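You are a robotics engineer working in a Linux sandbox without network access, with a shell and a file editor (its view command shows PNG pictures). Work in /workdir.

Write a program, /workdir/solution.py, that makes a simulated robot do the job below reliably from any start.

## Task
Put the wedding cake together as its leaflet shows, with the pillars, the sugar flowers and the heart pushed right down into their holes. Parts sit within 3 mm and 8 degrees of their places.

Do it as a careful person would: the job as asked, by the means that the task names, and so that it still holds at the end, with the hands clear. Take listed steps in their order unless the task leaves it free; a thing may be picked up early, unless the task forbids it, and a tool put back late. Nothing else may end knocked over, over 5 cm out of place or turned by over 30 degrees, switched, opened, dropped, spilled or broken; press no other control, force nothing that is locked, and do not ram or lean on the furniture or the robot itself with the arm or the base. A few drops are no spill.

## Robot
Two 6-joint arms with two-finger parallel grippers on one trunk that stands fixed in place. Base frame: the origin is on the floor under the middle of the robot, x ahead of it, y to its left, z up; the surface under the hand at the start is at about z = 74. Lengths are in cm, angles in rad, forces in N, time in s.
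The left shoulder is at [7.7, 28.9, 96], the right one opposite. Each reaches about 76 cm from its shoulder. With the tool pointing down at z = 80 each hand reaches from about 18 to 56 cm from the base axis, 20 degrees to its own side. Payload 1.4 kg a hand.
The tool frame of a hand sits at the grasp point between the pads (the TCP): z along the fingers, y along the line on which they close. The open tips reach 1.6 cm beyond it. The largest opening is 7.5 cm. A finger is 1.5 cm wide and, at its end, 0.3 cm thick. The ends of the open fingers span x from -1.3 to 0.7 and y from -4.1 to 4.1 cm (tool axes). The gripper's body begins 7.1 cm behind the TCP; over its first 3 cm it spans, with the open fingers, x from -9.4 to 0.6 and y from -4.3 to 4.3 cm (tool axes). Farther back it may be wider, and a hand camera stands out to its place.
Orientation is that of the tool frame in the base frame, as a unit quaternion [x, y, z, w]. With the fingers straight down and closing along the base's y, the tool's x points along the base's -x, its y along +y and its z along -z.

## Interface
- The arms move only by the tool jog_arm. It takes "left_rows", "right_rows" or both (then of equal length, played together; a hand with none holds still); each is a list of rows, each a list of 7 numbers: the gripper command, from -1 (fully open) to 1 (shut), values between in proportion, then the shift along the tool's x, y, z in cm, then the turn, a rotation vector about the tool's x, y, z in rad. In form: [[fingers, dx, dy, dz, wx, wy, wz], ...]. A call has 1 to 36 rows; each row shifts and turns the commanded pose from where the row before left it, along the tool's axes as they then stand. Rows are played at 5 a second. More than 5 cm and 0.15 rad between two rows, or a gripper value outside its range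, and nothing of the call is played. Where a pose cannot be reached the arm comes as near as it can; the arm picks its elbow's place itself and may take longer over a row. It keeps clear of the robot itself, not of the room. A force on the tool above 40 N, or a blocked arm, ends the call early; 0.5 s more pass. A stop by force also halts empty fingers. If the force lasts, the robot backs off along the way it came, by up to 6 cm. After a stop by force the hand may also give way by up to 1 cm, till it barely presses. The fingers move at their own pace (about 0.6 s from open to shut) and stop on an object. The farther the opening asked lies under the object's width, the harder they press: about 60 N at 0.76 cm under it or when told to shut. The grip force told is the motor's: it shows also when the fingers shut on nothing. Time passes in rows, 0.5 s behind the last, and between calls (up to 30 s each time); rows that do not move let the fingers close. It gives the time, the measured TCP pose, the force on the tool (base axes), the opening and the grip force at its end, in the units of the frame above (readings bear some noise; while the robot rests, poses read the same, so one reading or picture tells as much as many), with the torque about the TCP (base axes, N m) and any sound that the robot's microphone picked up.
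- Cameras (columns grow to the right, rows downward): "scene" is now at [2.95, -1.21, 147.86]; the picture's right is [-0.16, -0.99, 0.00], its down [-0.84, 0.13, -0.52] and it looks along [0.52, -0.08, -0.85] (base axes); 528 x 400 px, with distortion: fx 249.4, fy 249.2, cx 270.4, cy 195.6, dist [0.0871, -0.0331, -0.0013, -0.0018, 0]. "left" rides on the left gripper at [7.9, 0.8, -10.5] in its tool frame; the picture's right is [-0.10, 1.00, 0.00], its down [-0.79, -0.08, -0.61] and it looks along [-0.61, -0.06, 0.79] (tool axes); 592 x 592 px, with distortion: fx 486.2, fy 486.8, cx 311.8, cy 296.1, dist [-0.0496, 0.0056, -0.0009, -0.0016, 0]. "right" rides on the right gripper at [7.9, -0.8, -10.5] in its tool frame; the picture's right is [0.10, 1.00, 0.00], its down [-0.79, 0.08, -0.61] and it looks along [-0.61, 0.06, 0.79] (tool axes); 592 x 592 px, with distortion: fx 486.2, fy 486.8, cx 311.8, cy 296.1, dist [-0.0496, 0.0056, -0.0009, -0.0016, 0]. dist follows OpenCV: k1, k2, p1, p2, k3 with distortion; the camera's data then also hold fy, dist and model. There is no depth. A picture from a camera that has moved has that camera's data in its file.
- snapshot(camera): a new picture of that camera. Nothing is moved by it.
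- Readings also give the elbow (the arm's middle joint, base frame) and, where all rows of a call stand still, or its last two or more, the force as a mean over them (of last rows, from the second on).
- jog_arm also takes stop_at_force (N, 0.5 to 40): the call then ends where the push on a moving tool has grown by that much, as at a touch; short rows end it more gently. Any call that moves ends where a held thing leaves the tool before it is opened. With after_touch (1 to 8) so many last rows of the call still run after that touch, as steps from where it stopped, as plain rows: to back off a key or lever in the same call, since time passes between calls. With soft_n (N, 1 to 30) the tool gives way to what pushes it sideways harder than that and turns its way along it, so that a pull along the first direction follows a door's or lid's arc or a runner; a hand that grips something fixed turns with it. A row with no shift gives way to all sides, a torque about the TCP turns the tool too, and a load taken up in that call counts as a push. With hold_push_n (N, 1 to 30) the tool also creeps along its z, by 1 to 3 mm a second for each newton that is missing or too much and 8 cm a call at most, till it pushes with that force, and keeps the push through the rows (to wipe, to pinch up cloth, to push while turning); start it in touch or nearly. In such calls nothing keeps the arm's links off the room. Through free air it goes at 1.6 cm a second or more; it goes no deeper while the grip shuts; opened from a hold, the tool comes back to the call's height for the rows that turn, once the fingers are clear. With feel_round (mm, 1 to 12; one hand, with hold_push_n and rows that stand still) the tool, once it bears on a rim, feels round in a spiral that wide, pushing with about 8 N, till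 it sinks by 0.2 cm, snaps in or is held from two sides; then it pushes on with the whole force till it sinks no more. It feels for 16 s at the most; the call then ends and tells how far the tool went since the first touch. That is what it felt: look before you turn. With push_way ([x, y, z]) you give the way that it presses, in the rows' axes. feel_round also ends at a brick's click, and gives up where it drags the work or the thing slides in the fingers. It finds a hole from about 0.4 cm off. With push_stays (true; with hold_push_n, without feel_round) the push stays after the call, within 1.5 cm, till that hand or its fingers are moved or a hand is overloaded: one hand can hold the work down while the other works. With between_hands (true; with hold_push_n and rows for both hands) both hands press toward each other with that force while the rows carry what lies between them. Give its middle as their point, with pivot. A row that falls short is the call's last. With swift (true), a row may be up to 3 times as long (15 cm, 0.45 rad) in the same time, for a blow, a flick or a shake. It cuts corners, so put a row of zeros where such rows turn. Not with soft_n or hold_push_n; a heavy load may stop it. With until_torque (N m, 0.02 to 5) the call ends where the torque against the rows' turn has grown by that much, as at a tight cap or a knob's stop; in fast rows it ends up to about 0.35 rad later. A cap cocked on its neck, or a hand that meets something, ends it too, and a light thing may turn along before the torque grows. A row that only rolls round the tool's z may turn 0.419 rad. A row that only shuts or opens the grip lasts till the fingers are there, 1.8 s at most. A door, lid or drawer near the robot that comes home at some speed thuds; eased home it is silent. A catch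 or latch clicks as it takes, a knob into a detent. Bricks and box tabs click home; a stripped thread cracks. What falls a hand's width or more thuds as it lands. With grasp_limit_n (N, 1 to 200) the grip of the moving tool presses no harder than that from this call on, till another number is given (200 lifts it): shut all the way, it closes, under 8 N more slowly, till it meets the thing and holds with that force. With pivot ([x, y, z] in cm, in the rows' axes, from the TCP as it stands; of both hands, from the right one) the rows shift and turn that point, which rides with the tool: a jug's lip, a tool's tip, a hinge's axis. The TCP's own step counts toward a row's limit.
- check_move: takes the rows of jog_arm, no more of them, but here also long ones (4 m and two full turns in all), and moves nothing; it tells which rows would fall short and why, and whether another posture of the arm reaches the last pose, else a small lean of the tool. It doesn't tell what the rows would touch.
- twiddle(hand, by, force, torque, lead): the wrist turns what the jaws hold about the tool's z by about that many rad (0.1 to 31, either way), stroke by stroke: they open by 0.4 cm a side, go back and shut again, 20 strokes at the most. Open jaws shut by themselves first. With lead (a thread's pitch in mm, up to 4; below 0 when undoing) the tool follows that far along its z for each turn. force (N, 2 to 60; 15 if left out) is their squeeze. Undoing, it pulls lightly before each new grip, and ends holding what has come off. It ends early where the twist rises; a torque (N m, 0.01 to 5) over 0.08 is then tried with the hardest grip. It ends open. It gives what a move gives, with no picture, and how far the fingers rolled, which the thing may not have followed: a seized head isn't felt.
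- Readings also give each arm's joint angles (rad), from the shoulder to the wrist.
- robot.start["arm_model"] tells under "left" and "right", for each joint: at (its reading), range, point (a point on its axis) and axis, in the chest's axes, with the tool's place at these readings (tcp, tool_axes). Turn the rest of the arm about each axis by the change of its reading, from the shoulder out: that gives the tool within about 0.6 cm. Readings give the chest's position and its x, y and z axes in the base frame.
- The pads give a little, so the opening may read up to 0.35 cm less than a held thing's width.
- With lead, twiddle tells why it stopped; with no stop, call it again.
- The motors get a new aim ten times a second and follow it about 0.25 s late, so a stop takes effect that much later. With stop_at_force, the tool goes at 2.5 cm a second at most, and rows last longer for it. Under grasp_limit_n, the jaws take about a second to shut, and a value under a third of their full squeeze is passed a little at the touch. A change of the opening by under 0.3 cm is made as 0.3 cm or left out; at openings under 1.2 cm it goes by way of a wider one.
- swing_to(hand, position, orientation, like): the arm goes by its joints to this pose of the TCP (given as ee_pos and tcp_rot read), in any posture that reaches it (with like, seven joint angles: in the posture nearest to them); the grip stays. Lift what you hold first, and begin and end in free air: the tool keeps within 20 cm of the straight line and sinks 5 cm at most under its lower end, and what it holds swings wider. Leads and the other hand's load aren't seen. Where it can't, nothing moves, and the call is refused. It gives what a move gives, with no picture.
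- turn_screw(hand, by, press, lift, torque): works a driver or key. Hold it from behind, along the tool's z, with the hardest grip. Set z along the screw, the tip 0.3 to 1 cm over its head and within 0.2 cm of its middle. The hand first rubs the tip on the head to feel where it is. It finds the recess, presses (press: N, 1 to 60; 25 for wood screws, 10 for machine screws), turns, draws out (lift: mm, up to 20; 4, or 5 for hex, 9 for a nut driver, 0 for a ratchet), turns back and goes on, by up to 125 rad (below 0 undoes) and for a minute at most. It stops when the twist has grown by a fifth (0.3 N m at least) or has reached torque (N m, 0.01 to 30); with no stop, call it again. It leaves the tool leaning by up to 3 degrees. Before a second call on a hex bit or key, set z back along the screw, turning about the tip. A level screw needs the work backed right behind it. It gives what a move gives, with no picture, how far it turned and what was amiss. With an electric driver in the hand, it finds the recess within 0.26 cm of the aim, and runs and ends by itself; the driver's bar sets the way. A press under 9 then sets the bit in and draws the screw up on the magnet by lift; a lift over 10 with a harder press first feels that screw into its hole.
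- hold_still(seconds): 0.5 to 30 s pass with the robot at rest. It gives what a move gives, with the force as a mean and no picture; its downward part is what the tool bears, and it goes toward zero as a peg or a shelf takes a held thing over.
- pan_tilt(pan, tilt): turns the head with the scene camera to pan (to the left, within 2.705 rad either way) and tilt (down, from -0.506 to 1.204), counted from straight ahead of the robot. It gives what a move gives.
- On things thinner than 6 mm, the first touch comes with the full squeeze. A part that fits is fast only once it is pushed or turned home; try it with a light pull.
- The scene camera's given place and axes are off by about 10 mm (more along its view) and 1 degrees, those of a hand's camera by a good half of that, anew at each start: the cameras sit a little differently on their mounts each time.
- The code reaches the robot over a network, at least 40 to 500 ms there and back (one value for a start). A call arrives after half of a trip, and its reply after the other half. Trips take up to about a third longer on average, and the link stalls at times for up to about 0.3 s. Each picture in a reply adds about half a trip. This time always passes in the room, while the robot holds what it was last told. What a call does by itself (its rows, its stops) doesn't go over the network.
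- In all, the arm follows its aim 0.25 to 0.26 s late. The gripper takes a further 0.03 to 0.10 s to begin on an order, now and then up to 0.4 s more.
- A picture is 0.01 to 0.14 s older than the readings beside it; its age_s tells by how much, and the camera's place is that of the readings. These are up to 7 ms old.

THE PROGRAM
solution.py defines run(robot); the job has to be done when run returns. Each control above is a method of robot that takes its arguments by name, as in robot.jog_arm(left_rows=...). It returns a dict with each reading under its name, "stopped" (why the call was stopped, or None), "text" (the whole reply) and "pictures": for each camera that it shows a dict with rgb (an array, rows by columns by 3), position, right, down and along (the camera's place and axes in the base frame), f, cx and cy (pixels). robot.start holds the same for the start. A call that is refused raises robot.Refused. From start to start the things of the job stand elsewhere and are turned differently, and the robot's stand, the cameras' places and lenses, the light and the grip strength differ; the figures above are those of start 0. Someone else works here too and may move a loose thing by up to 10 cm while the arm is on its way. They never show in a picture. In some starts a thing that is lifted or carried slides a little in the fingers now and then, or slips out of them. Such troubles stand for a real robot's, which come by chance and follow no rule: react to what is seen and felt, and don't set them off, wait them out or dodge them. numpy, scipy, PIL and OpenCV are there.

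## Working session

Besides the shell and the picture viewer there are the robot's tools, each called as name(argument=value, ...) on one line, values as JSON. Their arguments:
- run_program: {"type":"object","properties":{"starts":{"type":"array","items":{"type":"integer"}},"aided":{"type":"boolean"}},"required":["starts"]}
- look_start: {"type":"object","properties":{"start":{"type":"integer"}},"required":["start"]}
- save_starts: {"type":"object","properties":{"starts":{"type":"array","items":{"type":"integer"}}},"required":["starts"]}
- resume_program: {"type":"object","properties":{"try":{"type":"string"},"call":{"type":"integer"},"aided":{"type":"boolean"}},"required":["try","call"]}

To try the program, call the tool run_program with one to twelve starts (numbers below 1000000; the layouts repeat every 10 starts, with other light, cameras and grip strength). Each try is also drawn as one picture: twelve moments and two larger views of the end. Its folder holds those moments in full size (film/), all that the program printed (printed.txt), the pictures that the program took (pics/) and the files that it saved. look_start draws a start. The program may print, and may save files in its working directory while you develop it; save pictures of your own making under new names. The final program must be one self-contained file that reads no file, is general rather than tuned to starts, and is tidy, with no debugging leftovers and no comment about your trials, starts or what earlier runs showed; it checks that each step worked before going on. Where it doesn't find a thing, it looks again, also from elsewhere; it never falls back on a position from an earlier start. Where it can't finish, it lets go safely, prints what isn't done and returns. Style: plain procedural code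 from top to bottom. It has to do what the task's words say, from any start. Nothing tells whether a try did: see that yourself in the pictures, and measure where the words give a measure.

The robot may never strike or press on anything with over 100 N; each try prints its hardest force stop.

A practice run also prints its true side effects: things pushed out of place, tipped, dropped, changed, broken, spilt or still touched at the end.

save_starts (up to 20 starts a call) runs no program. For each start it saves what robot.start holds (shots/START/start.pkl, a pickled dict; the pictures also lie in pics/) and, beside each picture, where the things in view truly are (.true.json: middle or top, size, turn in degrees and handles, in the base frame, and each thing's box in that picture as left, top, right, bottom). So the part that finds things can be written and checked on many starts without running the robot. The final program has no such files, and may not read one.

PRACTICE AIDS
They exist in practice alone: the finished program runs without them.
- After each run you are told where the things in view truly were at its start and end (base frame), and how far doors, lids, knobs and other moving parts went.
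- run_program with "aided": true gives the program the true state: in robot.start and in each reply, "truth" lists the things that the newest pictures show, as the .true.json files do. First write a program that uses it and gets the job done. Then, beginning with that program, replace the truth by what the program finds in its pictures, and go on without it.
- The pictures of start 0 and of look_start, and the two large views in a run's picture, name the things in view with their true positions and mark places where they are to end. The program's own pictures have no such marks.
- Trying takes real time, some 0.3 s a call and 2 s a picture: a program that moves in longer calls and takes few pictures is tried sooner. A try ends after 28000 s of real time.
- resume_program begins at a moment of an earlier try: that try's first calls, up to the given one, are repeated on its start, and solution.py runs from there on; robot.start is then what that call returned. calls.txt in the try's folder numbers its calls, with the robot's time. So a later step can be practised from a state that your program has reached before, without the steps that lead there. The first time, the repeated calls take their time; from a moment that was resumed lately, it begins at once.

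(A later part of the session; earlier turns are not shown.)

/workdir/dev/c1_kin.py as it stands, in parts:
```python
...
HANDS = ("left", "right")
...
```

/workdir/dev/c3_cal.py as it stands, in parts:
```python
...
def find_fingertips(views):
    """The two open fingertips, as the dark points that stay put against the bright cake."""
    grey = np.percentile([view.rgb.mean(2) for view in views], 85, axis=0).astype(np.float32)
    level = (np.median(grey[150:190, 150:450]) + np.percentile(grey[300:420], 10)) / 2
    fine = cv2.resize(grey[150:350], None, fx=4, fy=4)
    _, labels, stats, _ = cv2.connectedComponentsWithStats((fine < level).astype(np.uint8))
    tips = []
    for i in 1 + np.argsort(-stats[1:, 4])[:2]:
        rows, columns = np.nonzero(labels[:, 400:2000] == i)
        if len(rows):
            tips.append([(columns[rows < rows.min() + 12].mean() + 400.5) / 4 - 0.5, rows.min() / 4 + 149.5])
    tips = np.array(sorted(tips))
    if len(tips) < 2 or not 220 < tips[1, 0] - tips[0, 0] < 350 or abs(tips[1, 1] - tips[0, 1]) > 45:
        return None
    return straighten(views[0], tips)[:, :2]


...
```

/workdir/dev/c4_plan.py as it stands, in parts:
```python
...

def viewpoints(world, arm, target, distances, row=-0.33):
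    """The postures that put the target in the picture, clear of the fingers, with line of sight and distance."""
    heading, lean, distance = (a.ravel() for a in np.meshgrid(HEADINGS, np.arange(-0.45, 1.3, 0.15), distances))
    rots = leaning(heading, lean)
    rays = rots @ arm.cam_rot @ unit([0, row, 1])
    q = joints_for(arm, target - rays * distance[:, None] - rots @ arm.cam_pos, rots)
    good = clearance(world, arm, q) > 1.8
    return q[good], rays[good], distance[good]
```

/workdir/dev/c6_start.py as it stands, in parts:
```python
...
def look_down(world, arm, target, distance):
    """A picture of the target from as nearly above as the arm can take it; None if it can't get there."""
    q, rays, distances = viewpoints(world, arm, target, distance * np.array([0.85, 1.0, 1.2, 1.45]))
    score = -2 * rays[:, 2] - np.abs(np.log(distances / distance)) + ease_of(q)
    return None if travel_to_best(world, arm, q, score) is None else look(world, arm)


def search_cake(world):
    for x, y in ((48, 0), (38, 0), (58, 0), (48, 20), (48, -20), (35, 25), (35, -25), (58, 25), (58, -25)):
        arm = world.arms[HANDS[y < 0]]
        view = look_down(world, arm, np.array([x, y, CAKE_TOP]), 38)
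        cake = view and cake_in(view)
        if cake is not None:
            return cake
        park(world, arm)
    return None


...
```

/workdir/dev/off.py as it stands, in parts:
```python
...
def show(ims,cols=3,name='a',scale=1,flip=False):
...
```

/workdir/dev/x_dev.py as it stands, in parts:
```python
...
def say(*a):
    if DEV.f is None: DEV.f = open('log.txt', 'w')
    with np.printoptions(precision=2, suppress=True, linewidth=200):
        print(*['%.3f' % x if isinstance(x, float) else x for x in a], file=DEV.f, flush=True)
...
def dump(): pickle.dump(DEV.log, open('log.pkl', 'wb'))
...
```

run_program(starts=[10,11,12,13,14,15,16,17,18,19], aided=true)

```text
start 10: the program crashed; ended at 103 s after 58 calls; force stops 0; side effects: none; picture: runs/030_start10/film.png
truly, at the start (base frame, cm): bottom cake tier middle [53.3, -3.4, 78.1], turned -90.0 degrees; middle cake tier middle [59.9, 18.2, 78.7], turned -178.0 degrees; top cake tier middle [45.4, 23.3, 76.6], turned -170.0 degrees; cake pillar middle [42.8, 34.1, 80.7], turned -94.0 degrees; pillar collar middle [38.7, 12.3, 74.8], turned 71.0 degrees; cake pillar middle [48.8, 33.7, 80.7], turned -94.0 degrees; pillar collar middle [37.6, 23.2, 74.8], turned 8.0 degrees; cake pillar middle [54.8, 33.3, 80.7], turned -94.0 degrees; pillar collar middle [32.5, 21.8, 74.8], turned -141.0 degrees; sugar rose middle [46.5, -48.7, 76.1], turned 143.0 degrees; sugar rose middle [57.9, -33.7, 76.1], turned 170.0 degrees; sugar rose middle [38.6, -54.9, 76.2], turned -23.0 degrees; sugar rose middle [35.1, 2.2, 76.2], turned -28.0 degrees; sugar rose middle [55.8, -38.5, 75.0], turned -112.0 degrees; sugar rose middle [47.3, -56.7, 76.2], turned -161.0 degrees; sugar rosebud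 middle [33.5, -33.8, 76.0], turned 93.0 degrees
truly, at the end (base frame, cm): bottom cake tier middle [53.3, -3.4, 78.1], turned -90.0 degrees; middle cake tier middle [59.9, 18.2, 78.7], turned -178.0 degrees; top cake tier middle [45.4, 23.3, 76.6], turned -170.0 degrees; cake pillar middle [42.8, 34.1, 80.7], turned -94.0 degrees; pillar collar middle [38.7, 12.3, 74.8], turned 71.0 degrees; cake pillar middle [48.8, 33.7, 80.7], turned -94.0 degrees; pillar collar middle [37.6, 23.2, 74.8], turned 8.0 degrees; cake pillar middle [54.8, 33.3, 80.7], turned -94.0 degrees; pillar collar middle [32.5, 21.8, 74.8], turned -141.0 degrees; sugar rose middle [46.5, -48.7, 76.1], turned 143.0 degrees; sugar rose middle [57.9, -33.7, 76.1], turned 170.0 degrees; sugar rose middle [38.6, -54.9, 76.2], turned -23.0 degrees; sugar rose middle [35.1, 2.2, 76.2], turned -28.0 degrees; sugar rose middle [55.8, -38.5, 75.0], turned -112.0 degrees; sugar rose middle [47.3, -56.7, 76.2], turned -161.0 degrees; sugar rosebud middle [33.5, -33.8, 76.0], turned 93.0 degrees
Traceback (most recent call last):
  File "solution.py", line 962, in run
    try: _run(robot)
         ~~~~^^^^^^^
  File "solution.py", line 956, in run
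    v = look_down(w, arm, np.array([x, y * arm.side, 76.]), 36)
  File "solution.py", line 719, in look_down
    return None if travel_to_best(world, arm, q, score) is None else look(world, arm)
                   ~~~~~~~~~~~~~~^^^^^^^^^^^^^^^^^^^^^^
  File "solution.py", line 638, in travel_to_best
    if travel(world, arm, postures[best]):
       ~~~~~~^^^^^^^^^^^^^^^^^^^^^^^^^^^^
  File "solution.py", line 623, in travel
    return route is not None and glide(world, arm, route, 0.5 if arm.weight else 0.9)
                                 ~~~~~^^^^^^^^^^^^^^^^^^^^^^^^^^^^^^^^^^^^^^^^^^^^^^^
  File "solution.py", line 271, in glide
    return play(world, arm, np.vstack([q + lead, q[-1] + lead[-1], q[-1]]))
  File "solution.py", line 255, in play
    take_readings(world, reply)
    ~~~~~~~~~~~~~^^^^^^^^^^^^^^
  File "solution.py", line 879, in take_readings
    if reply is not getattr(world, 'reply', None) and 'text' in reply and reply is not world.robot.start and (note(reply) or reply['stopped']): say('!!', reply['time_s'], str(reply['stopped'])[:90], str(note(reply))[:170])
                                                                                       ^^^^^^^^^^^^^^^^^
AttributeError: 'types.SimpleNamespace' object has no attribute 'start'

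start 11: the program crashed; ended at 104 s after 58 calls; force stops 0; side effects: none; picture: runs/030_start11/film.png
truly, at the start (base frame, cm): bottom cake tier middle [45.5, 5.0, 78.1], turned -90.0 degrees; middle cake tier middle [47.9, 28.4, 78.7], turned -82.0 degrees; top cake tier middle [41.3, 53.0, 76.6], turned 126.0 degrees; cake pillar middle [39.5, 41.5, 80.7], turned -90.0 degrees; pillar collar middle [26.9, 19.5, 74.8], turned -71.0 degrees; cake pillar middle [45.5, 41.5, 80.7], turned -90.0 degrees; pillar collar middle [28.1, 29.5, 74.8], turned -43.0 degrees; cake pillar middle [51.5, 41.5, 80.7], turned -90.0 degrees; pillar collar middle [50.3, 52.8, 74.8], turned 134.0 degrees; sugar rose middle [28.6, 6.7, 76.2], turned -82.0 degrees; sugar rose middle [32.1, -9.5, 75.0], turned 161.0 degrees; sugar rose middle [31.2, -41.6, 76.2], turned 49.0 degrees; sugar rose middle [51.6, -28.2, 76.0], turned -44.0 degrees; sugar rose middle [34.6, -37.6, 76.2], turned 50.0 degrees; sugar rose middle [49.6, -25.5, 76.1], turned 111.0 degrees; sugar rosebud middle [27.8, -14.9, 76.1], turned 177.0 degrees
truly, at the end (base frame, cm): bottom cake tier middle [45.5, 5.0, 78.1], turned -90.0 degrees; middle cake tier middle [47.9, 28.4, 78.7], turned -82.0 degrees; top cake tier middle [41.3, 53.0, 76.6], turned 126.0 degrees; cake pillar middle [39.5, 41.5, 80.7], turned -90.0 degrees; pillar collar middle [26.9, 19.5, 74.8], turned -71.0 degrees; cake pillar middle [45.5, 41.5, 80.7], turned -90.0 degrees; pillar collar middle [28.1, 29.5, 74.8], turned -43.0 degrees; cake pillar middle [51.5, 41.5, 80.7], turned -90.0 degrees; pillar collar middle [50.3, 52.8, 74.8], turned 134.0 degrees; sugar rose middle [28.6, 6.7, 76.2], turned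 -82.0 degrees; sugar rose middle [32.1, -9.5, 75.0], turned 161.0 degrees; sugar rose middle [31.2, -41.6, 76.2], turned 49.0 degrees; sugar rose middle [51.6, -28.2, 76.0], turned -44.0 degrees; sugar rose middle [34.6, -37.6, 76.2], turned 50.0 degrees; sugar rose middle [49.6, -25.5, 76.1], turned 111.0 degrees; sugar rosebud middle [27.8, -14.9, 76.1], turned 177.0 degrees
Traceback (most recent call last):
  File "solution.py", line 962, in run
    try: _run(robot)
         ~~~~^^^^^^^
  File "solution.py", line 956, in run
    v = look_down(w, arm, np.array([x, y * arm.side, 76.]), 36)
  File "solution.py", line 719, in look_down
    return None if travel_to_best(world, arm, q, score) is None else look(world, arm)
                   ~~~~~~~~~~~~~~^^^^^^^^^^^^^^^^^^^^^^
  File "solution.py", line 638, in travel_to_best
    if travel(world, arm, postures[best]):
       ~~~~~~^^^^^^^^^^^^^^^^^^^^^^^^^^^^
  File "solution.py", line 623, in travel
    return route is not None and glide(world, arm, route, 0.5 if arm.weight else 0.9)
                                 ~~~~~^^^^^^^^^^^^^^^^^^^^^^^^^^^^^^^^^^^^^^^^^^^^^^^
  File "solution.py", line 271, in glide
    return play(world, arm, np.vstack([q + lead, q[-1] + lead[-1], q[-1]]))
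  File "solution.py", line 255, in play
    take_readings(world, reply)
    ~~~~~~~~~~~~~^^^^^^^^^^^^^^
  File "solution.py", line 879, in take_readings
    if reply is not getattr(world, 'reply', None) and 'text' in reply and reply is not world.robot.start and (note(reply) or reply['stopped']): say('!!', reply['time_s'], str(reply['stopped'])[:90], str(note(reply))[:170])
                                                                                       ^^^^^^^^^^^^^^^^^
AttributeError: 'types.SimpleNamespace' object has no attribute 'start'

start 12: the program crashed; ended at 118 s after 58 calls; force stops 0; side effects: none; picture: runs/030_start12/film.png
truly, at the start (base frame, cm): bottom cake tier middle [45.5, -5.0, 78.1], turned -90.0 degrees; middle cake tier middle [54.3, 17.5, 78.7], turned -75.0 degrees; top cake tier middle [39.0, 44.4, 76.6], turned -39.0 degrees; cake pillar middle [44.7, 33.6, 80.7], turned -94.0 degrees; pillar collar middle [28.5, 3.5, 74.8], turned -63.0 degrees; cake pillar middle [50.7, 33.1, 80.7], turned -94.0 degrees; pillar collar middle [27.7, -13.3, 74.8], turned -153.0 degrees; pillar collar middle [37.6, 23.7, 74.8], turned -106.0 degrees; sugar rose middle [28.5, -42.4, 76.2], turned -42.0 degrees; sugar rose middle [51.3, -49.3, 76.2], turned 26.0 degrees; sugar rose middle [29.4, -50.6, 76.1], turned -25.0 degrees; sugar rose middle [26.7, -19.2, 76.2], turned -113.0 degrees; sugar rose middle [43.6, -55.1, 75.3], turned -152.0 degrees; sugar rose middle [43.8, -49.7, 76.2], turned 21.0 degrees; sugar rosebud middle [27.0, -37.7, 76.0], turned 91.0 degrees; sugar rosebud middle [49.7, -30.9, 76.0], turned -165.0 degrees
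truly, at the end (base frame, cm): bottom cake tier middle [45.5, -5.0, 78.1], turned -90.0 degrees; middle cake tier middle [54.3, 17.5, 78.7], turned -75.0 degrees; top cake tier middle [39.0, 44.4, 76.6], turned -39.0 degrees; cake pillar middle [44.7, 33.6, 80.7], turned -94.0 degrees; pillar collar middle [28.5, 3.5, 74.8], turned -63.0 degrees; cake pillar middle [50.7, 33.1, 80.7], turned -94.0 degrees; pillar collar middle [27.7, -13.3, 74.8], turned -153.0 degrees; cake pillar middle [56.7, 32.7, 80.7], turned -94.0 degrees; pillar collar middle [37.6, 23.7, 74.8], turned -106.0 degrees; sugar rose middle [28.5, -42.4, 76.2], turned -42.0 degrees; sugar rose middle [51.3, -49.3, 76.2], turned 26.0 degrees; sugar rose middle [29.4, -50.6, 76.1], turned -25.0 degrees; sugar rose middle [26.7, -19.2, 76.2], turned -113.0 degrees; sugar rose middle [43.6, -55.1, 75.3], turned -152.0 degrees; sugar rose middle [43.8, -49.7, 76.2], turned 21.0 degrees; sugar rosebud middle [27.0, -37.7, 76.0], turned 91.0 degrees
Traceback (most recent call last):
  File "solution.py", line 962, in run
    try: _run(robot)
         ~~~~^^^^^^^
  File "solution.py", line 956, in run
    v = look_down(w, arm, np.array([x, y * arm.side, 76.]), 36)
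  File "solution.py", line 719, in look_down
    return None if travel_to_best(world, arm, q, score) is None else look(world, arm)
                   ~~~~~~~~~~~~~~^^^^^^^^^^^^^^^^^^^^^^
  File "solution.py", line 638, in travel_to_best
    if travel(world, arm, postures[best]):
       ~~~~~~^^^^^^^^^^^^^^^^^^^^^^^^^^^^
  File "solution.py", line 623, in travel
    return route is not None and glide(world, arm, route, 0.5 if arm.weight else 0.9)
                                 ~~~~~^^^^^^^^^^^^^^^^^^^^^^^^^^^^^^^^^^^^^^^^^^^^^^^
  File "solution.py", line 271, in glide
    return play(world, arm, np.vstack([q + lead, q[-1] + lead[-1], q[-1]]))
  File "solution.py", line 255, in play
    take_readings(world, reply)
    ~~~~~~~~~~~~~^^^^^^^^^^^^^^
  File "solution.py", line 879, in take_readings
    if reply is not getattr(world, 'reply', None) and 'text' in reply and reply is not world.robot.start and (note(reply) or reply['stopped']): say('!!', reply['time_s'], str(reply['stopped'])[:90], str(note(reply))[:170])
                                                                                       ^^^^^^^^^^^^^^^^^
AttributeError: 'types.SimpleNamespace' object has no attribute 'start'

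start 13: the program crashed; ended at 103 s after 58 calls; force stops 0; side effects: none; picture: runs/030_start13/film.png
truly, at the start (base frame, cm): bottom cake tier middle [45.5, -5.0, 78.1], turned -90.0 degrees; middle cake tier middle [50.0, 17.9, 78.7], turned -71.0 degrees; top cake tier middle [31.9, 24.1, 76.6], turned -147.0 degrees; cake pillar middle [37.3, 36.9, 80.7], turned -97.0 degrees; pillar collar middle [62.3, 21.3, 74.8], turned -114.0 degrees; cake pillar middle [43.2, 36.2, 80.7], turned -97.0 degrees; pillar collar middle [32.2, 10.3, 74.8], turned 9.0 degrees; cake pillar middle [49.2, 35.6, 80.7], turned -97.0 degrees; pillar collar middle [29.9, 35.9, 74.8], turned 8.0 degrees; sugar rose middle [49.6, -43.0, 76.2], turned 149.0 degrees; sugar rose middle [50.2, -24.1, 76.2], turned -104.0 degrees; sugar rose middle [28.6, -50.0, 75.0], turned -96.0 degrees; sugar rose middle [27.5, 4.6, 76.2], turned -7.0 degrees; sugar rose middle [32.9, -42.2, 76.1], turned 58.0 degrees; sugar rose middle [43.8, -28.0, 77.0], turned -90.0 degrees; sugar rosebud middle [28.7, -4.0, 76.1], turned -23.0 degrees
truly, at the end (base frame, cm): bottom cake tier middle [45.5, -5.0, 78.1], turned -90.0 degrees; middle cake tier middle [50.0, 17.9, 78.7], turned -71.0 degrees; top cake tier middle [31.9, 24.1, 76.6], turned -147.0 degrees; cake pillar middle [37.3, 36.9, 80.7], turned -97.0 degrees; pillar collar middle [62.3, 21.3, 74.8], turned -114.0 degrees; cake pillar middle [43.2, 36.2, 80.7], turned -97.0 degrees; pillar collar middle [32.2, 10.3, 74.8], turned 9.0 degrees; cake pillar middle [49.2, 35.6, 80.7], turned -97.0 degrees; pillar collar middle [29.9, 35.9, 74.8], turned 8.0 degrees; sugar rose middle [49.6, -43.0, 76.2], turned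 149.0 degrees; sugar rose middle [50.2, -24.1, 76.2], turned -104.0 degrees; sugar rose middle [28.6, -50.0, 75.0], turned -96.0 degrees; sugar rose middle [27.5, 4.6, 76.2], turned -7.0 degrees; sugar rose middle [32.9, -42.2, 76.1], turned 58.0 degrees; sugar rose middle [43.8, -28.0, 77.0], turned -90.0 degrees; sugar rosebud middle [28.7, -4.0, 76.1], turned -23.0 degrees
Traceback (most recent call last):
  File "solution.py", line 962, in run
    try: _run(robot)
         ~~~~^^^^^^^
  File "solution.py", line 956, in run
    v = look_down(w, arm, np.array([x, y * arm.side, 76.]), 36)
  File "solution.py", line 719, in look_down
    return None if travel_to_best(world, arm, q, score) is None else look(world, arm)
                   ~~~~~~~~~~~~~~^^^^^^^^^^^^^^^^^^^^^^
  File "solution.py", line 638, in travel_to_best
    if travel(world, arm, postures[best]):
       ~~~~~~^^^^^^^^^^^^^^^^^^^^^^^^^^^^
  File "solution.py", line 623, in travel
    return route is not None and glide(world, arm, route, 0.5 if arm.weight else 0.9)
                                 ~~~~~^^^^^^^^^^^^^^^^^^^^^^^^^^^^^^^^^^^^^^^^^^^^^^^
  File "solution.py", line 271, in glide
    return play(world, arm, np.vstack([q + lead, q[-1] + lead[-1], q[-1]]))
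  File "solution.py", line 255, in play
    take_readings(world, reply)
    ~~~~~~~~~~~~~^^^^^^^^^^^^^^
  File "solution.py", line 879, in take_readings
    if reply is not getattr(world, 'reply', None) and 'text' in reply and reply is not world.robot.start and (note(reply) or reply['stopped']): say('!!', reply['time_s'], str(reply['stopped'])[:90], str(note(reply))[:170])
                                                                                       ^^^^^^^^^^^^^^^^^
AttributeError: 'types.SimpleNamespace' object has no attribute 'start'

start 14: the program crashed; ended at 93 s after 58 calls; force stops 0; side effects: none; picture: runs/030_start14/film.png
truly, at the start (base frame, cm): bottom cake tier middle [57.5, 0.8, 78.1], turned -92.0 degrees; middle cake tier middle [58.5, 23.3, 78.7], turned 86.0 degrees; top cake tier middle [39.7, 8.3, 76.6], turned 87.0 degrees; cake pillar middle [53.8, 39.8, 80.7], turned -81.0 degrees; pillar collar middle [43.5, 27.7, 74.8], turned 80.0 degrees; cake pillar middle [59.7, 40.8, 80.7], turned -81.0 degrees; pillar collar middle [43.4, 17.0, 74.8], turned -31.0 degrees; pillar collar middle [40.6, 46.2, 74.8], turned -97.0 degrees; sugar rose middle [38.5, -9.4, 76.2], turned -4.0 degrees; sugar rose middle [41.3, -44.7, 76.1], turned 131.0 degrees; sugar rose middle [61.8, -32.2, 76.3], turned 133.0 degrees; sugar rose middle [36.4, -24.5, 75.3], turned 99.0 degrees; sugar rosebud middle [37.7, -30.8, 76.0], turned 24.0 degrees; sugar rosebud middle [37.0, -15.1, 76.0], turned 82.0 degrees; sugar rosebud middle [37.8, -26.5, 75.1], turned 94.0 degrees; large sugar rose middle [37.6, -41.2, 75.8], turned 2.0 degrees
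truly, at the end (base frame, cm): bottom cake tier middle [57.5, 0.8, 78.1], turned -92.0 degrees; middle cake tier middle [58.5, 23.3, 78.7], turned 86.0 degrees; top cake tier middle [39.7, 8.3, 76.6], turned 87.0 degrees; cake pillar middle [53.8, 39.8, 80.7], turned -81.0 degrees; pillar collar middle [43.5, 27.7, 74.8], turned 80.0 degrees; cake pillar middle [59.7, 40.8, 80.7], turned -81.0 degrees; pillar collar middle [43.4, 17.0, 74.8], turned -31.0 degrees; cake pillar middle [65.6, 41.7, 80.7], turned -81.0 degrees; pillar collar middle [40.6, 46.2, 74.8], turned -97.0 degrees; sugar rose middle [38.5, -9.4, 76.2], turned -4.0 degrees; sugar rose middle [41.3, -44.7, 76.1], turned 131.0 degrees; sugar rose middle [59.5, -37.9, 76.2], turned 172.0 degrees; sugar rose middle [61.8, -32.2, 76.3], turned 133.0 degrees; sugar rose middle [49.7, -47.4, 76.2], turned 116.0 degrees; sugar rose middle [36.4, -24.5, 75.3], turned 99.0 degrees; sugar rosebud middle [37.7, -30.8, 76.0], turned 24.0 degrees
Traceback (most recent call last):
  File "solution.py", line 962, in run
    try: _run(robot)
         ~~~~^^^^^^^
  File "solution.py", line 956, in run
    v = look_down(w, arm, np.array([x, y * arm.side, 76.]), 36)
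  File "solution.py", line 719, in look_down
    return None if travel_to_best(world, arm, q, score) is None else look(world, arm)
                   ~~~~~~~~~~~~~~^^^^^^^^^^^^^^^^^^^^^^
  File "solution.py", line 638, in travel_to_best
    if travel(world, arm, postures[best]):
       ~~~~~~^^^^^^^^^^^^^^^^^^^^^^^^^^^^
  File "solution.py", line 623, in travel
    return route is not None and glide(world, arm, route, 0.5 if arm.weight else 0.9)
                                 ~~~~~^^^^^^^^^^^^^^^^^^^^^^^^^^^^^^^^^^^^^^^^^^^^^^^
  File "solution.py", line 271, in glide
    return play(world, arm, np.vstack([q + lead, q[-1] + lead[-1], q[-1]]))
  File "solution.py", line 255, in play
    take_readings(world, reply)
    ~~~~~~~~~~~~~^^^^^^^^^^^^^^
  File "solution.py", line 879, in take_readings
    if reply is not getattr(world, 'reply', None) and 'text' in reply and reply is not world.robot.start and (note(reply) or reply['stopped']): say('!!', reply['time_s'], str(reply['stopped'])[:90], str(note(reply))[:170])
                                                                                       ^^^^^^^^^^^^^^^^^
AttributeError: 'types.SimpleNamespace' object has no attribute 'start'

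start 15: the program crashed; ended at 247 s after 87 calls; force stops 0; side effects: none; picture: runs/030_start15/film.png
truly, at the start (base frame, cm): bottom cake tier middle [40.5, -5.0, 78.1], turned -90.0 degrees; middle cake tier middle [58.8, 17.4, 78.7], turned -6.0 degrees; top cake tier middle [30.5, 12.9, 76.6], turned 71.0 degrees; cake pillar middle [27.2, 23.9, 80.7], turned -90.0 degrees; pillar collar middle [22.7, 8.2, 74.8], turned -106.0 degrees; cake pillar middle [33.2, 23.9, 80.7], turned -90.0 degrees; pillar collar middle [30.2, 44.8, 74.8], turned 12.0 degrees; cake pillar middle [39.2, 23.8, 80.7], turned -90.0 degrees; pillar collar middle [46.1, 39.4, 74.8], turned -31.0 degrees; sugar rose middle [23.5, -22.2, 76.2], turned 71.0 degrees; sugar rose middle [21.0, -45.2, 76.2], turned 115.0 degrees; sugar rose middle [25.1, -36.7, 77.0], turned 132.0 degrees; sugar rose middle [39.1, -57.3, 75.3], turned 33.0 degrees; sugar rose middle [34.0, -35.1, 77.0], turned 150.0 degrees; sugar rose middle [44.7, -37.7, 76.2], turned -124.0 degrees; sugar rosebud middle [31.9, -13.7, 75.4], turned 132.0 degrees
truly, at the end (base frame, cm): bottom cake tier middle [40.5, -5.0, 78.1], turned -90.0 degrees; middle cake tier middle [58.8, 17.4, 78.7], turned -6.0 degrees; top cake tier middle [30.5, 12.9, 76.6], turned 71.0 degrees; cake pillar middle [27.2, 23.9, 80.7], turned -90.0 degrees; pillar collar middle [22.7, 8.2, 74.8], turned -106.0 degrees; cake pillar middle [33.2, 23.9, 80.7], turned -90.0 degrees; pillar collar middle [30.2, 44.8, 74.8], turned 12.0 degrees; cake pillar middle [39.2, 23.8, 80.7], turned -90.0 degrees; pillar collar middle [46.1, 39.4, 74.8], turned -31.0 degrees; sugar rose middle [23.5, -22.2, 76.2],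 turned 71.0 degrees; sugar rose middle [21.0, -45.2, 76.2], turned 115.0 degrees; sugar rose middle [25.1, -36.7, 77.0], turned 132.0 degrees; sugar rose middle [39.1, -57.3, 75.3], turned 33.0 degrees; sugar rose middle [34.0, -35.1, 77.0], turned 150.0 degrees; sugar rose middle [44.7, -37.7, 76.2], turned -124.0 degrees; sugar rosebud middle [31.9, -13.7, 75.4], turned 132.0 degrees
Traceback (most recent call last):
  File "solution.py", line 962, in run
    try: _run(robot)
         ~~~~^^^^^^^
  File "solution.py", line 956, in run
    v = look_down(w, arm, np.array([x, y * arm.side, 76.]), 36)
  File "solution.py", line 719, in look_down
    return None if travel_to_best(world, arm, q, score) is None else look(world, arm)
                   ~~~~~~~~~~~~~~^^^^^^^^^^^^^^^^^^^^^^
  File "solution.py", line 638, in travel_to_best
    if travel(world, arm, postures[best]):
       ~~~~~~^^^^^^^^^^^^^^^^^^^^^^^^^^^^
  File "solution.py", line 623, in travel
    return route is not None and glide(world, arm, route, 0.5 if arm.weight else 0.9)
                                 ~~~~~^^^^^^^^^^^^^^^^^^^^^^^^^^^^^^^^^^^^^^^^^^^^^^^
  File "solution.py", line 271, in glide
    return play(world, arm, np.vstack([q + lead, q[-1] + lead[-1], q[-1]]))
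  File "solution.py", line 255, in play
    take_readings(world, reply)
    ~~~~~~~~~~~~~^^^^^^^^^^^^^^
  File "solution.py", line 879, in take_readings
    if reply is not getattr(world, 'reply', None) and 'text' in reply and reply is not world.robot.start and (note(reply) or reply['stopped']): say('!!', reply['time_s'], str(reply['stopped'])[:90], str(note(reply))[:170])
                                                                                       ^^^^^^^^^^^^^^^^^
AttributeError: 'types.SimpleNamespace' object has no attribute 'start'

start 16: the program crashed; ended at 113 s after 58 calls; force stops 0; side effects: none; picture: runs/030_start16/film.png
truly, at the start (base frame, cm): bottom cake tier middle [49.3, 6.1, 78.1], turned -90.0 degrees; middle cake tier middle [63.0, 28.4, 78.7], turned -179.0 degrees; top cake tier middle [49.8, 24.4, 76.6], turned 62.0 degrees; cake pillar middle [36.1, 37.4, 80.7], turned -88.0 degrees; pillar collar middle [31.5, 29.7, 74.8], turned -158.0 degrees; cake pillar middle [42.1, 37.7, 80.7], turned -88.0 degrees; pillar collar middle [37.5, 24.1, 74.8], turned 128.0 degrees; cake pillar middle [48.1, 37.9, 80.7], turned -88.0 degrees; pillar collar middle [30.2, 13.3, 74.8], turned -157.0 degrees; sugar rose middle [32.3, 6.9, 76.2], turned 127.0 degrees; sugar rose middle [48.2, -36.0, 75.3], turned -177.0 degrees; sugar rose middle [27.6, -26.1, 76.2], turned 63.0 degrees; sugar rose middle [45.5, -10.3, 76.2], turned -50.0 degrees; sugar rose middle [28.0, -14.4, 76.2], turned -105.0 degrees; sugar rose middle [49.7, -29.3, 75.0], turned -101.0 degrees; sugar rosebud middle [31.4, -0.1, 76.1], turned 132.0 degrees
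truly, at the end (base frame, cm): bottom cake tier middle [49.3, 6.1, 78.1], turned -90.0 degrees; middle cake tier middle [63.0, 28.4, 78.7], turned -179.0 degrees; top cake tier middle [49.8, 24.4, 76.6], turned 62.0 degrees; cake pillar middle [36.1, 37.4, 80.7], turned -88.0 degrees; pillar collar middle [31.5, 29.7, 74.8], turned -158.0 degrees; cake pillar middle [42.1, 37.7, 80.7], turned -88.0 degrees; pillar collar middle [37.5, 24.1, 74.8], turned 128.0 degrees; cake pillar middle [48.1, 37.9, 80.7], turned -88.0 degrees; pillar collar middle [30.2, 13.3, 74.8], turned -157.0 degrees; sugar rose middle [32.3, 6.9, 76.2], turned 127.0 degrees; sugar rose middle [48.2, -36.0, 75.3], turned -177.0 degrees; sugar rose middle [27.6, -26.1, 76.2], turned 63.0 degrees; sugar rose middle [45.5, -10.3, 76.2], turned -50.0 degrees; sugar rose middle [28.0, -14.4, 76.2], turned -105.0 degrees; sugar rose middle [49.7, -29.3, 75.0], turned -101.0 degrees; sugar rosebud middle [31.4, -0.1, 76.1], turned 132.0 degrees
Traceback (most recent call last):
  File "solution.py", line 962, in run
    try: _run(robot)
         ~~~~^^^^^^^
  File "solution.py", line 956, in run
    v = look_down(w, arm, np.array([x, y * arm.side, 76.]), 36)
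  File "solution.py", line 719, in look_down
    return None if travel_to_best(world, arm, q, score) is None else look(world, arm)
                   ~~~~~~~~~~~~~~^^^^^^^^^^^^^^^^^^^^^^
  File "solution.py", line 638, in travel_to_best
    if travel(world, arm, postures[best]):
       ~~~~~~^^^^^^^^^^^^^^^^^^^^^^^^^^^^
  File "solution.py", line 623, in travel
    return route is not None and glide(world, arm, route, 0.5 if arm.weight else 0.9)
                                 ~~~~~^^^^^^^^^^^^^^^^^^^^^^^^^^^^^^^^^^^^^^^^^^^^^^^
  File "solution.py", line 271, in glide
    return play(world, arm, np.vstack([q + lead, q[-1] + lead[-1], q[-1]]))
  File "solution.py", line 255, in play
    take_readings(world, reply)
    ~~~~~~~~~~~~~^^^^^^^^^^^^^^
  File "solution.py", line 879, in take_readings
    if reply is not getattr(world, 'reply', None) and 'text' in reply and reply is not world.robot.start and (note(reply) or reply['stopped']): say('!!', reply['time_s'], str(reply['stopped'])[:90], str(note(reply))[:170])
                                                                                       ^^^^^^^^^^^^^^^^^
AttributeError: 'types.SimpleNamespace' object has no attribute 'start'

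start 17: the program crashed; ended at 93 s after 58 calls; force stops 0; side effects: none; picture: runs/030_start17/film.png
truly, at the start (base frame, cm): bottom cake tier middle [50.5, -10.0, 78.1], turned -90.0 degrees; middle cake tier middle [62.8, 11.7, 78.7], turned -82.0 degrees; top cake tier middle [40.9, 16.7, 76.6], turned 132.0 degrees; cake pillar middle [55.4, 30.8, 80.7], turned -107.0 degrees; pillar collar middle [34.4, -11.3, 74.8], turned -151.0 degrees; pillar collar middle [47.0, 27.5, 74.8], turned -179.0 degrees; pillar collar middle [31.9, 18.3, 74.8], turned -123.0 degrees; sugar rose middle [54.5, -51.9, 76.2], turned -64.0 degrees; sugar rose middle [50.3, -25.3, 75.3], turned 56.0 degrees; sugar rose middle [32.5, -40.5, 76.2], turned 63.0 degrees; sugar rose middle [55.0, -25.2, 76.2], turned -8.0 degrees; sugar rose middle [30.7, -47.3, 76.2], turned -67.0 degrees; sugar rose middle [54.8, -37.5, 76.2], turned 79.0 degrees; sugar rosebud middle [35.4, -52.5, 76.1], turned 131.0 degrees; sugar rosebud middle [33.0, -23.2, 76.0], turned 155.0 degrees; large sugar rose middle [34.0, -17.4, 76.6], turned 102.0 degrees
truly, at the end (base frame, cm): bottom cake tier middle [50.5, -10.0, 78.1], turned -90.0 degrees; middle cake tier middle [62.8, 11.7, 78.7], turned -82.0 degrees; top cake tier middle [40.9, 16.7, 76.6], turned 132.0 degrees; cake pillar middle [55.4, 30.8, 80.7], turned -107.0 degrees; pillar collar middle [34.4, -11.3, 74.8], turned -151.0 degrees; cake pillar middle [61.1, 29.1, 80.7], turned -107.0 degrees; pillar collar middle [47.0, 27.5, 74.8], turned -179.0 degrees; cake pillar middle [66.9, 27.3, 80.7], turned -107.0 degrees; pillar collar middle [31.9, 18.3, 74.8], turned -123.0 degrees; sugar rose middle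 [54.5, -51.9, 76.2], turned -64.0 degrees; sugar rose middle [50.3, -25.3, 75.3], turned 56.0 degrees; sugar rose middle [32.5, -40.5, 76.2], turned 63.0 degrees; sugar rose middle [55.0, -25.2, 76.2], turned -8.0 degrees; sugar rose middle [30.7, -47.3, 76.2], turned -67.0 degrees; sugar rose middle [54.8, -37.5, 76.2], turned 79.0 degrees; sugar rosebud middle [35.4, -52.5, 76.1], turned 131.0 degrees
Traceback (most recent call last):
  File "solution.py", line 962, in run
    try: _run(robot)
         ~~~~^^^^^^^
  File "solution.py", line 956, in run
    v = look_down(w, arm, np.array([x, y * arm.side, 76.]), 36)
  File "solution.py", line 719, in look_down
    return None if travel_to_best(world, arm, q, score) is None else look(world, arm)
                   ~~~~~~~~~~~~~~^^^^^^^^^^^^^^^^^^^^^^
  File "solution.py", line 638, in travel_to_best
    if travel(world, arm, postures[best]):
       ~~~~~~^^^^^^^^^^^^^^^^^^^^^^^^^^^^
  File "solution.py", line 623, in travel
    return route is not None and glide(world, arm, route, 0.5 if arm.weight else 0.9)
                                 ~~~~~^^^^^^^^^^^^^^^^^^^^^^^^^^^^^^^^^^^^^^^^^^^^^^^
  File "solution.py", line 271, in glide
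    return play(world, arm, np.vstack([q + lead, q[-1] + lead[-1], q[-1]]))
  File "solution.py", line 255, in play
    take_readings(world, reply)
    ~~~~~~~~~~~~~^^^^^^^^^^^^^^
  File "solution.py", line 879, in take_readings
    if reply is not getattr(world, 'reply', None) and 'text' in reply and reply is not world.robot.start and (note(reply) or reply['stopped']): say('!!', reply['time_s'], str(reply['stopped'])[:90], str(note(reply))[:170])
                                                                                       ^^^^^^^^^^^^^^^^^
AttributeError: 'types.SimpleNamespace' object has no attribute 'start'

start 18: the program crashed; ended at 114 s after 58 calls; force stops 0; side effects: none; picture: runs/030_start18/film.png
truly, at the start (base frame, cm): bottom cake tier middle [45.5, 0.0, 78.1], turned -90.0 degrees; middle cake tier middle [60.3, 20.8, 78.7], turned 1.0 degrees; top cake tier middle [36.4, 37.5, 76.6], turned -75.0 degrees; cake pillar middle [48.1, 41.0, 80.7], turned -106.0 degrees; pillar collar middle [29.3, 13.7, 74.8], turned -113.0 degrees; cake pillar middle [53.8, 39.4, 80.7], turned -106.0 degrees; pillar collar middle [38.2, 27.0, 74.8], turned 25.0 degrees; cake pillar middle [59.6, 37.7, 80.7], turned -106.0 degrees; pillar collar middle [28.3, 29.6, 74.8], turned -126.0 degrees; sugar rose middle [39.1, -19.7, 77.0], turned 34.0 degrees; sugar rose middle [50.6, -19.4, 76.2], turned 98.0 degrees; sugar rose middle [26.8, -36.4, 76.2], turned 91.0 degrees; sugar rose middle [32.6, -46.6, 76.2], turned -152.0 degrees; sugar rose middle [39.4, -44.8, 76.2], turned 169.0 degrees; sugar rose middle [28.3, -31.0, 76.2], turned -180.0 degrees; sugar rosebud middle [49.8, -35.4, 76.0], turned -69.0 degrees
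truly, at the end (base frame, cm): bottom cake tier middle [45.5, 0.0, 78.1], turned -90.0 degrees; middle cake tier middle [60.3, 20.8, 78.7], turned 1.0 degrees; top cake tier middle [36.4, 37.5, 76.6], turned -75.0 degrees; cake pillar middle [48.1, 41.0, 80.7], turned -106.0 degrees; pillar collar middle [29.3, 13.7, 74.8], turned -113.0 degrees; cake pillar middle [53.8, 39.4, 80.7], turned -106.0 degrees; pillar collar middle [38.2, 27.0, 74.8], turned 25.0 degrees; cake pillar middle [59.6, 37.7, 80.7], turned -106.0 degrees; pillar collar middle [28.3, 29.6, 74.8], turned -126.0 degrees; sugar rose middle [39.1, -19.7, 77.0], turned 34.0 degrees; sugar rose middle [50.6, -19.4, 76.2], turned 98.0 degrees; sugar rose middle [26.8, -36.4, 76.2], turned 91.0 degrees; sugar rose middle [32.6, -46.6, 76.2], turned -152.0 degrees; sugar rose middle [39.4, -44.8, 76.2], turned 169.0 degrees; sugar rose middle [28.3, -31.0, 76.2], turned -180.0 degrees; sugar rosebud middle [49.8, -35.4, 76.0], turned -69.0 degrees
Traceback (most recent call last):
  File "solution.py", line 962, in run
    try: _run(robot)
         ~~~~^^^^^^^
  File "solution.py", line 956, in run
    v = look_down(w, arm, np.array([x, y * arm.side, 76.]), 36)
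  File "solution.py", line 719, in look_down
    return None if travel_to_best(world, arm, q, score) is None else look(world, arm)
                   ~~~~~~~~~~~~~~^^^^^^^^^^^^^^^^^^^^^^
  File "solution.py", line 638, in travel_to_best
    if travel(world, arm, postures[best]):
       ~~~~~~^^^^^^^^^^^^^^^^^^^^^^^^^^^^
  File "solution.py", line 623, in travel
    return route is not None and glide(world, arm, route, 0.5 if arm.weight else 0.9)
                                 ~~~~~^^^^^^^^^^^^^^^^^^^^^^^^^^^^^^^^^^^^^^^^^^^^^^^
  File "solution.py", line 271, in glide
    return play(world, arm, np.vstack([q + lead, q[-1] + lead[-1], q[-1]]))
  File "solution.py", line 255, in play
    take_readings(world, reply)
    ~~~~~~~~~~~~~^^^^^^^^^^^^^^
  File "solution.py", line 879, in take_readings
    if reply is not getattr(world, 'reply', None) and 'text' in reply and reply is not world.robot.start and (note(reply) or reply['stopped']): say('!!', reply['time_s'], str(reply['stopped'])[:90], str(note(reply))[:170])
                                                                                       ^^^^^^^^^^^^^^^^^
AttributeError: 'types.SimpleNamespace' object has no attribute 'start'

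start 19: the program crashed; ended at 112 s after 61 calls; force stops 0; side effects: none; picture: runs/030_start19/film.png
truly, at the start (base frame, cm): bottom cake tier middle [45.5, 0.0, 78.1], turned -90.0 degrees; middle cake tier middle [48.5, 21.1, 78.7], turned 86.0 degrees; top cake tier middle [46.5, 46.3, 76.6], turned -103.0 degrees; cake pillar middle [40.9, 37.2, 80.7], turned -96.0 degrees; pillar collar middle [28.3, 43.3, 74.8], turned 23.0 degrees; cake pillar middle [46.8, 36.6, 80.7], turned -96.0 degrees; pillar collar middle [29.3, 17.8, 74.8], turned -54.0 degrees; cake pillar middle [52.8, 36.0, 80.7], turned -96.0 degrees; pillar collar middle [35.6, 16.6, 74.8], turned -68.0 degrees; sugar rose middle [27.6, -10.5, 76.2], turned -29.0 degrees; sugar rose middle [25.3, -28.1, 76.2], turned -44.0 degrees; sugar rose middle [50.9, -31.7, 75.3], turned 120.0 degrees; sugar rose middle [43.0, -15.3, 76.2], turned -2.0 degrees; sugar rose middle [32.1, -44.8, 76.2], turned 162.0 degrees; sugar rose middle [50.2, -23.6, 76.2], turned 1.0 degrees; sugar rosebud middle [27.7, -1.8, 76.1], turned 39.0 degrees
truly, at the end (base frame, cm): bottom cake tier middle [45.5, 0.0, 78.1], turned -90.0 degrees; middle cake tier middle [48.5, 21.1, 78.7], turned 86.0 degrees; top cake tier middle [46.5, 46.3, 76.6], turned -103.0 degrees; cake pillar middle [40.9, 37.2, 80.7], turned -96.0 degrees; pillar collar middle [28.3, 43.3, 74.8], turned 23.0 degrees; cake pillar middle [46.8, 36.6, 80.7], turned -96.0 degrees; pillar collar middle [29.3, 17.8, 74.8], turned -54.0 degrees; cake pillar middle [52.8, 36.0, 80.7], turned -96.0 degrees; pillar collar middle [35.6, 16.6, 74.8], turned -68.0 degrees; sugar rose middle [27.6, -10.5, 76.2], turned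 -29.0 degrees; sugar rose middle [25.3, -28.1, 76.2], turned -44.0 degrees; sugar rose middle [50.9, -31.7, 75.3], turned 120.0 degrees; sugar rose middle [43.0, -15.3, 76.2], turned -2.0 degrees; sugar rose middle [32.1, -44.8, 76.2], turned 162.0 degrees; sugar rose middle [50.2, -23.6, 76.2], turned 1.0 degrees; sugar rosebud middle [27.7, -1.8, 76.1], turned 39.0 degrees
Traceback (most recent call last):
  File "solution.py", line 962, in run
    try: _run(robot)
         ~~~~^^^^^^^
  File "solution.py", line 956, in run
    v = look_down(w, arm, np.array([x, y * arm.side, 76.]), 36)
  File "solution.py", line 719, in look_down
    return None if travel_to_best(world, arm, q, score) is None else look(world, arm)
                   ~~~~~~~~~~~~~~^^^^^^^^^^^^^^^^^^^^^^
  File "solution.py", line 638, in travel_to_best
    if travel(world, arm, postures[best]):
       ~~~~~~^^^^^^^^^^^^^^^^^^^^^^^^^^^^
  File "solution.py", line 623, in travel
    return route is not None and glide(world, arm, route, 0.5 if arm.weight else 0.9)
                                 ~~~~~^^^^^^^^^^^^^^^^^^^^^^^^^^^^^^^^^^^^^^^^^^^^^^^
  File "solution.py", line 271, in glide
    return play(world, arm, np.vstack([q + lead, q[-1] + lead[-1], q[-1]]))
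  File "solution.py", line 255, in play
    take_readings(world, reply)
    ~~~~~~~~~~~~~^^^^^^^^^^^^^^
  File "solution.py", line 879, in take_readings
    if reply is not getattr(world, 'reply', None) and 'text' in reply and reply is not world.robot.start and (note(reply) or reply['stopped']): say('!!', reply['time_s'], str(reply['stopped'])[:90], str(note(reply))[:170])
                                                                                       ^^^^^^^^^^^^^^^^^
AttributeError: 'types.SimpleNamespace' object has no attribute 'start'
```

```bash
cd /workdir; cat > dev/z_end.py <<'E'
_run = run
def run(robot):
    import traceback
    try: _run(robot)
    except Exception: say('CRASH', traceback.format_exc()[-900:]); print('CRASH')
    finally: dump()
E
for s in 10 11 12 13 14 15 16 17 18 19; do echo "== $s"; head -8 runs/030_start$s/log.txt | cut -c1-220; done; awk '{print $1,$2,$3,$4,$5}' runs/030_start15/calls.txt | tr '\n' ';' | cut -c1-2500
```

```text
== 10
cal 0.731 [53.26 -2.84 -0.  ] [54.76 -4.46 -0.05] [(12, True), (12, False)] cpu 0.366 t 97.000
ready True 97.000 2.717
== 11
cal 0.948 [46.55  4.55 -0.01] [46.03  5.52 -0.05] [(12, True), (12, True)] cpu 0.350 t 97.700
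ready True 97.700 2.788
== 12
cal 1.221 [44.71 -5.03 -0.  ] [45.49 -7.45 -0.04] [(12, True), (12, True)] cpu 0.283 t 111.600
ready True 111.600 2.882
== 13
cal 0.904 [45.45 -5.57 -0.  ] [44.99 -4.92 -0.02] [(12, True), (12, True)] cpu 0.260 t 97.600
ready True 97.600 2.826
== 14
cal 1.134 [57.37  0.89 -0.04] [59.   -0.34 -0.08] [(12, True), (12, True)] cpu 0.192 t 87.400
ready True 87.400 2.484
== 15
ready False 241.800 3.159
== 16
cal 0.647 [48.68  5.67 -0.01] [49.78  4.6   0.04] [(12, True), (12, True)] cpu 0.319 t 106.900
ready True 106.900 2.548
== 17
cal 1.007 [ 50.63 -10.64  -0.01] [ 49.95 -10.03  -0.05] [(12, True), (12, True)] cpu 0.271 t 87.300
ready True 87.300 2.608
== 18
cal 0.677 [45.6   0.53  0.01] [45.31 -1.63  0.05] [(12, True), (12, True)] cpu 0.333 t 107.800
ready True 107.800 2.737
== 19
cal 0.973 [46.64 -2.08 -0.05] [44.25  2.11  0.03] [(12, True), (12, False)] cpu 0.326 t 105.900
ready True 105.900 2.659
1 0.8 s swing_to ;2 1.6 s swing_to ;3 5.2 s jog_arm ;4 8.0 s jog_arm ;5 11.9 s jog_arm ;6 12.0 s snapshot ;7 15.8 s jog_arm ;8 19.4 s jog_arm ;9 19.5 s snapshot ;10 23.2 s jog_arm ;11 27.2 s jog_arm ;12 27.3 s snapshot ;13 31.3 s jog_arm ;14 35.3 s jog_arm ;15 35.4 s snapshot ;16 39.4 s jog_arm ;17 43.5 s jog_arm ;18 43.5 s snapshot ;19 47.6 s jog_arm ;20 54.0 s jog_arm ;21 54.0 s snapshot ;22 60.5 s jog_arm ;23 66.9 s jog_arm ;24 67.0 s snapshot ;25 73.5 s jog_arm ;26 76.5 s jog_arm ;27 76.6 s snapshot ;28 79.6 s jog_arm ;29 82.7 s jog_arm ;30 82.7 s snapshot ;31 85.8 s jog_arm ;32 89.7 s jog_arm ;33 89.8 s snapshot ;34 93.6 s jog_arm ;35 97.5 s jog_arm ;36 97.5 s snapshot ;37 101.2 s jog_arm ;38 105.2 s jog_arm ;39 105.3 s snapshot ;40 109.3 s jog_arm ;41 113.3 s jog_arm ;42 113.4 s snapshot ;43 117.5 s jog_arm ;44 121.5 s jog_arm ;45 121.5 s snapshot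 ;46 125.6 s jog_arm ;47 132.0 s jog_arm ;48 132.1 s snapshot ;49 138.6 s jog_arm ;50 145.0 s jog_arm ;51 145.0 s snapshot ;52 151.5 s jog_arm ;53 154.5 s jog_arm ;54 154.6 s snapshot ;55 157.7 s jog_arm ;56 160.7 s jog_arm ;57 160.8 s snapshot ;58 163.8 s jog_arm ;59 167.7 s jog_arm ;60 167.8 s snapshot ;61 171.6 s jog_arm ;62 175.2 s jog_arm ;63 175.3 s snapshot ;64 179.0 s jog_arm ;65 183.1 s jog_arm ;66 183.2 s snapshot ;67 187.2 s jog_arm ;68 191.3 s jog_arm ;69 191.3 s snapshot ;70 195.4 s jog_arm ;71 199.4 s jog_arm ;72 199.5 s snapshot ;73 203.6 s jog_arm ;74 210.0 s jog_arm ;75 210.1 s snapshot ;76 216.5 s jog_arm ;77 222.9 s jog_arm ;78 223.0 s snapshot ;79 229.5 s jog_arm ;80 232.5 s jog_arm ;81 232.6 s snapshot ;82 235.7 s jog_arm ;83 238.7 s jog_arm ;84 238.8 s snapshot ;85 241.8 s jog_arm ;86 241.9 s snapshot ;87 247.0 s jog_arm ;
```

```bash
cd /workdir; ls runs/030_start15/pics | head -8; ls runs/030_start19/pics | grep png | tr '\n' ' '; dev/o <<'E'
rd=lambda f: cv2.imread(f)[:,:,::-1]
ims=[rd(f) for f in sorted(_g.glob('runs/030_start15/pics/*_left.png'))[1:3]]
for s in (10,19):
    fs=sorted(_g.glob(f'runs/030_start{s}/pics/*_right.png'))[1:13]
    ims.append(np.percentile([rd(f) for f in fs],85,axis=0).astype(np.uint8))
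show(ims,4,scale=.7)
E
```

```text
000_left.json
000_left.png
000_right.json
000_right.png
000_scene.json
000_scene.png
008_left.json
008_left.png
000_left.png 000_right.png 000_scene.png 008_left.png 012_left.png 014_left.png 017_left.png 019_left.png 022_left.png 024_left.png 027_left.png 029_left.png 032_left.png 034_left.png 037_left.png 039_left.png 042_left.png 046_right.png 049_right.png 051_right.png 054_right.png 056_right.png 059_right.png 061_right.png 063_right.png 066_right.png 069_right.png 071_right.png 074_right.png 077_scene.png 
```

View /workdir/v/a.png

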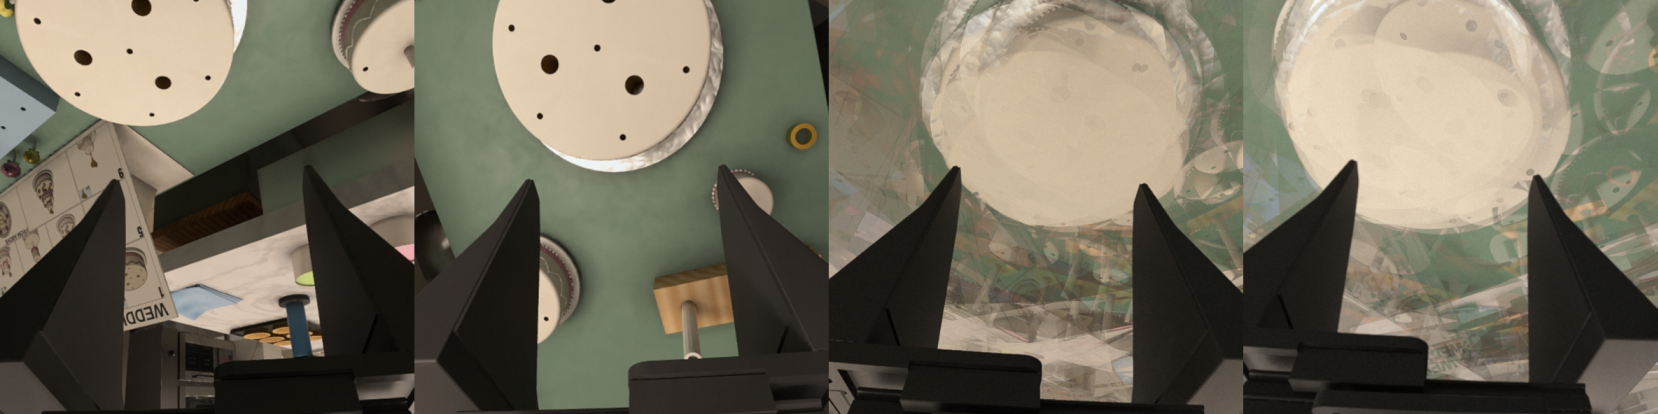

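```bash
cd /workdir; python3 - <<'E'
p='dev/c3_cal.py'; s=open(p).read()
s=s.replace('''as the dark points that stay put against the bright cake."""
    grey = np.percentile([view.rgb.mean(2) for view in views], 85, axis=0).astype(np.float32)
    level = (np.median(grey[150:190, 150:450]) + np.percentile(grey[300:420], 10)) / 2
''','''as the dark points that stay put from picture to picture."""
    grey = np.percentile([view.rgb.mean(2) for view in views], 93, axis=0).astype(np.float32)
    level = 0.55 * np.percentile(grey[170:215, 140:480], 5) + 0.45 * np.percentile(grey[300:420], 10)
''')
open(p,'w').write(s)
p='dev/c6_start.py'; s=open(p).read()
s=s.replace("distance * np.array([0.85, 1.0, 1.2, 1.45]))","distance * np.array([0.85, 1.0, 1.2, 1.45]), -0.15)")
s=s.replace("(48, 0), (38, 0), (58, 0), (48, 20)","(48, 0), (38, -1), (58, 0), (48, 20)")
open(p,'w').write(s)
p='dev/c4_plan.py'; s=open(p).read()
s=s.replace("row=-0.33","row=-0.3")
open(p,'w').write(s)
E
dev/o <<'E'
import json
rd=lambda f: cv2.imread(f)[:,:,::-1]
out=[]
for s in (10,11,12,13,14,16,17,18,19):
  for h in HANDS:
    fs=sorted(_g.glob(f'runs/030_start{s}/pics/*_{h}.png'))[-12:]
    V=[Record(rgb=rd(f),matrix=np.eye(3),dist=np.zeros(5)) for f in fs]
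    t=find_fingertips(V); im=np.percentile([v.rgb for v in V],93,axis=0).astype(np.uint8)
    for p in t:
        x,y=np.int32(p); c=cv2.resize(im[y-12:y+18,x-15:x+15],None,fx=4,fy=4); cv2.circle(c,tuple(np.int32((p-[x-15,y-12]+.5)*4)),2,(255,0,0),-1); out.append(c)
show(out,12)
E
```

```text
Traceback (most recent call last):
  File "<string>", line 1, in <module>
    exec(open('/workdir/dev/off.py').read().replace('os.path.dirname(os.path.abspath(__file__))','"/workdir/dev"'));import sys;exec(sys.stdin.read())
                                                                                                                               ~~~~^^^^^^^^^^^^^^^^^^
  File "<string>", line 9, in <module>
TypeError: 'NoneType' object is not iterable
```

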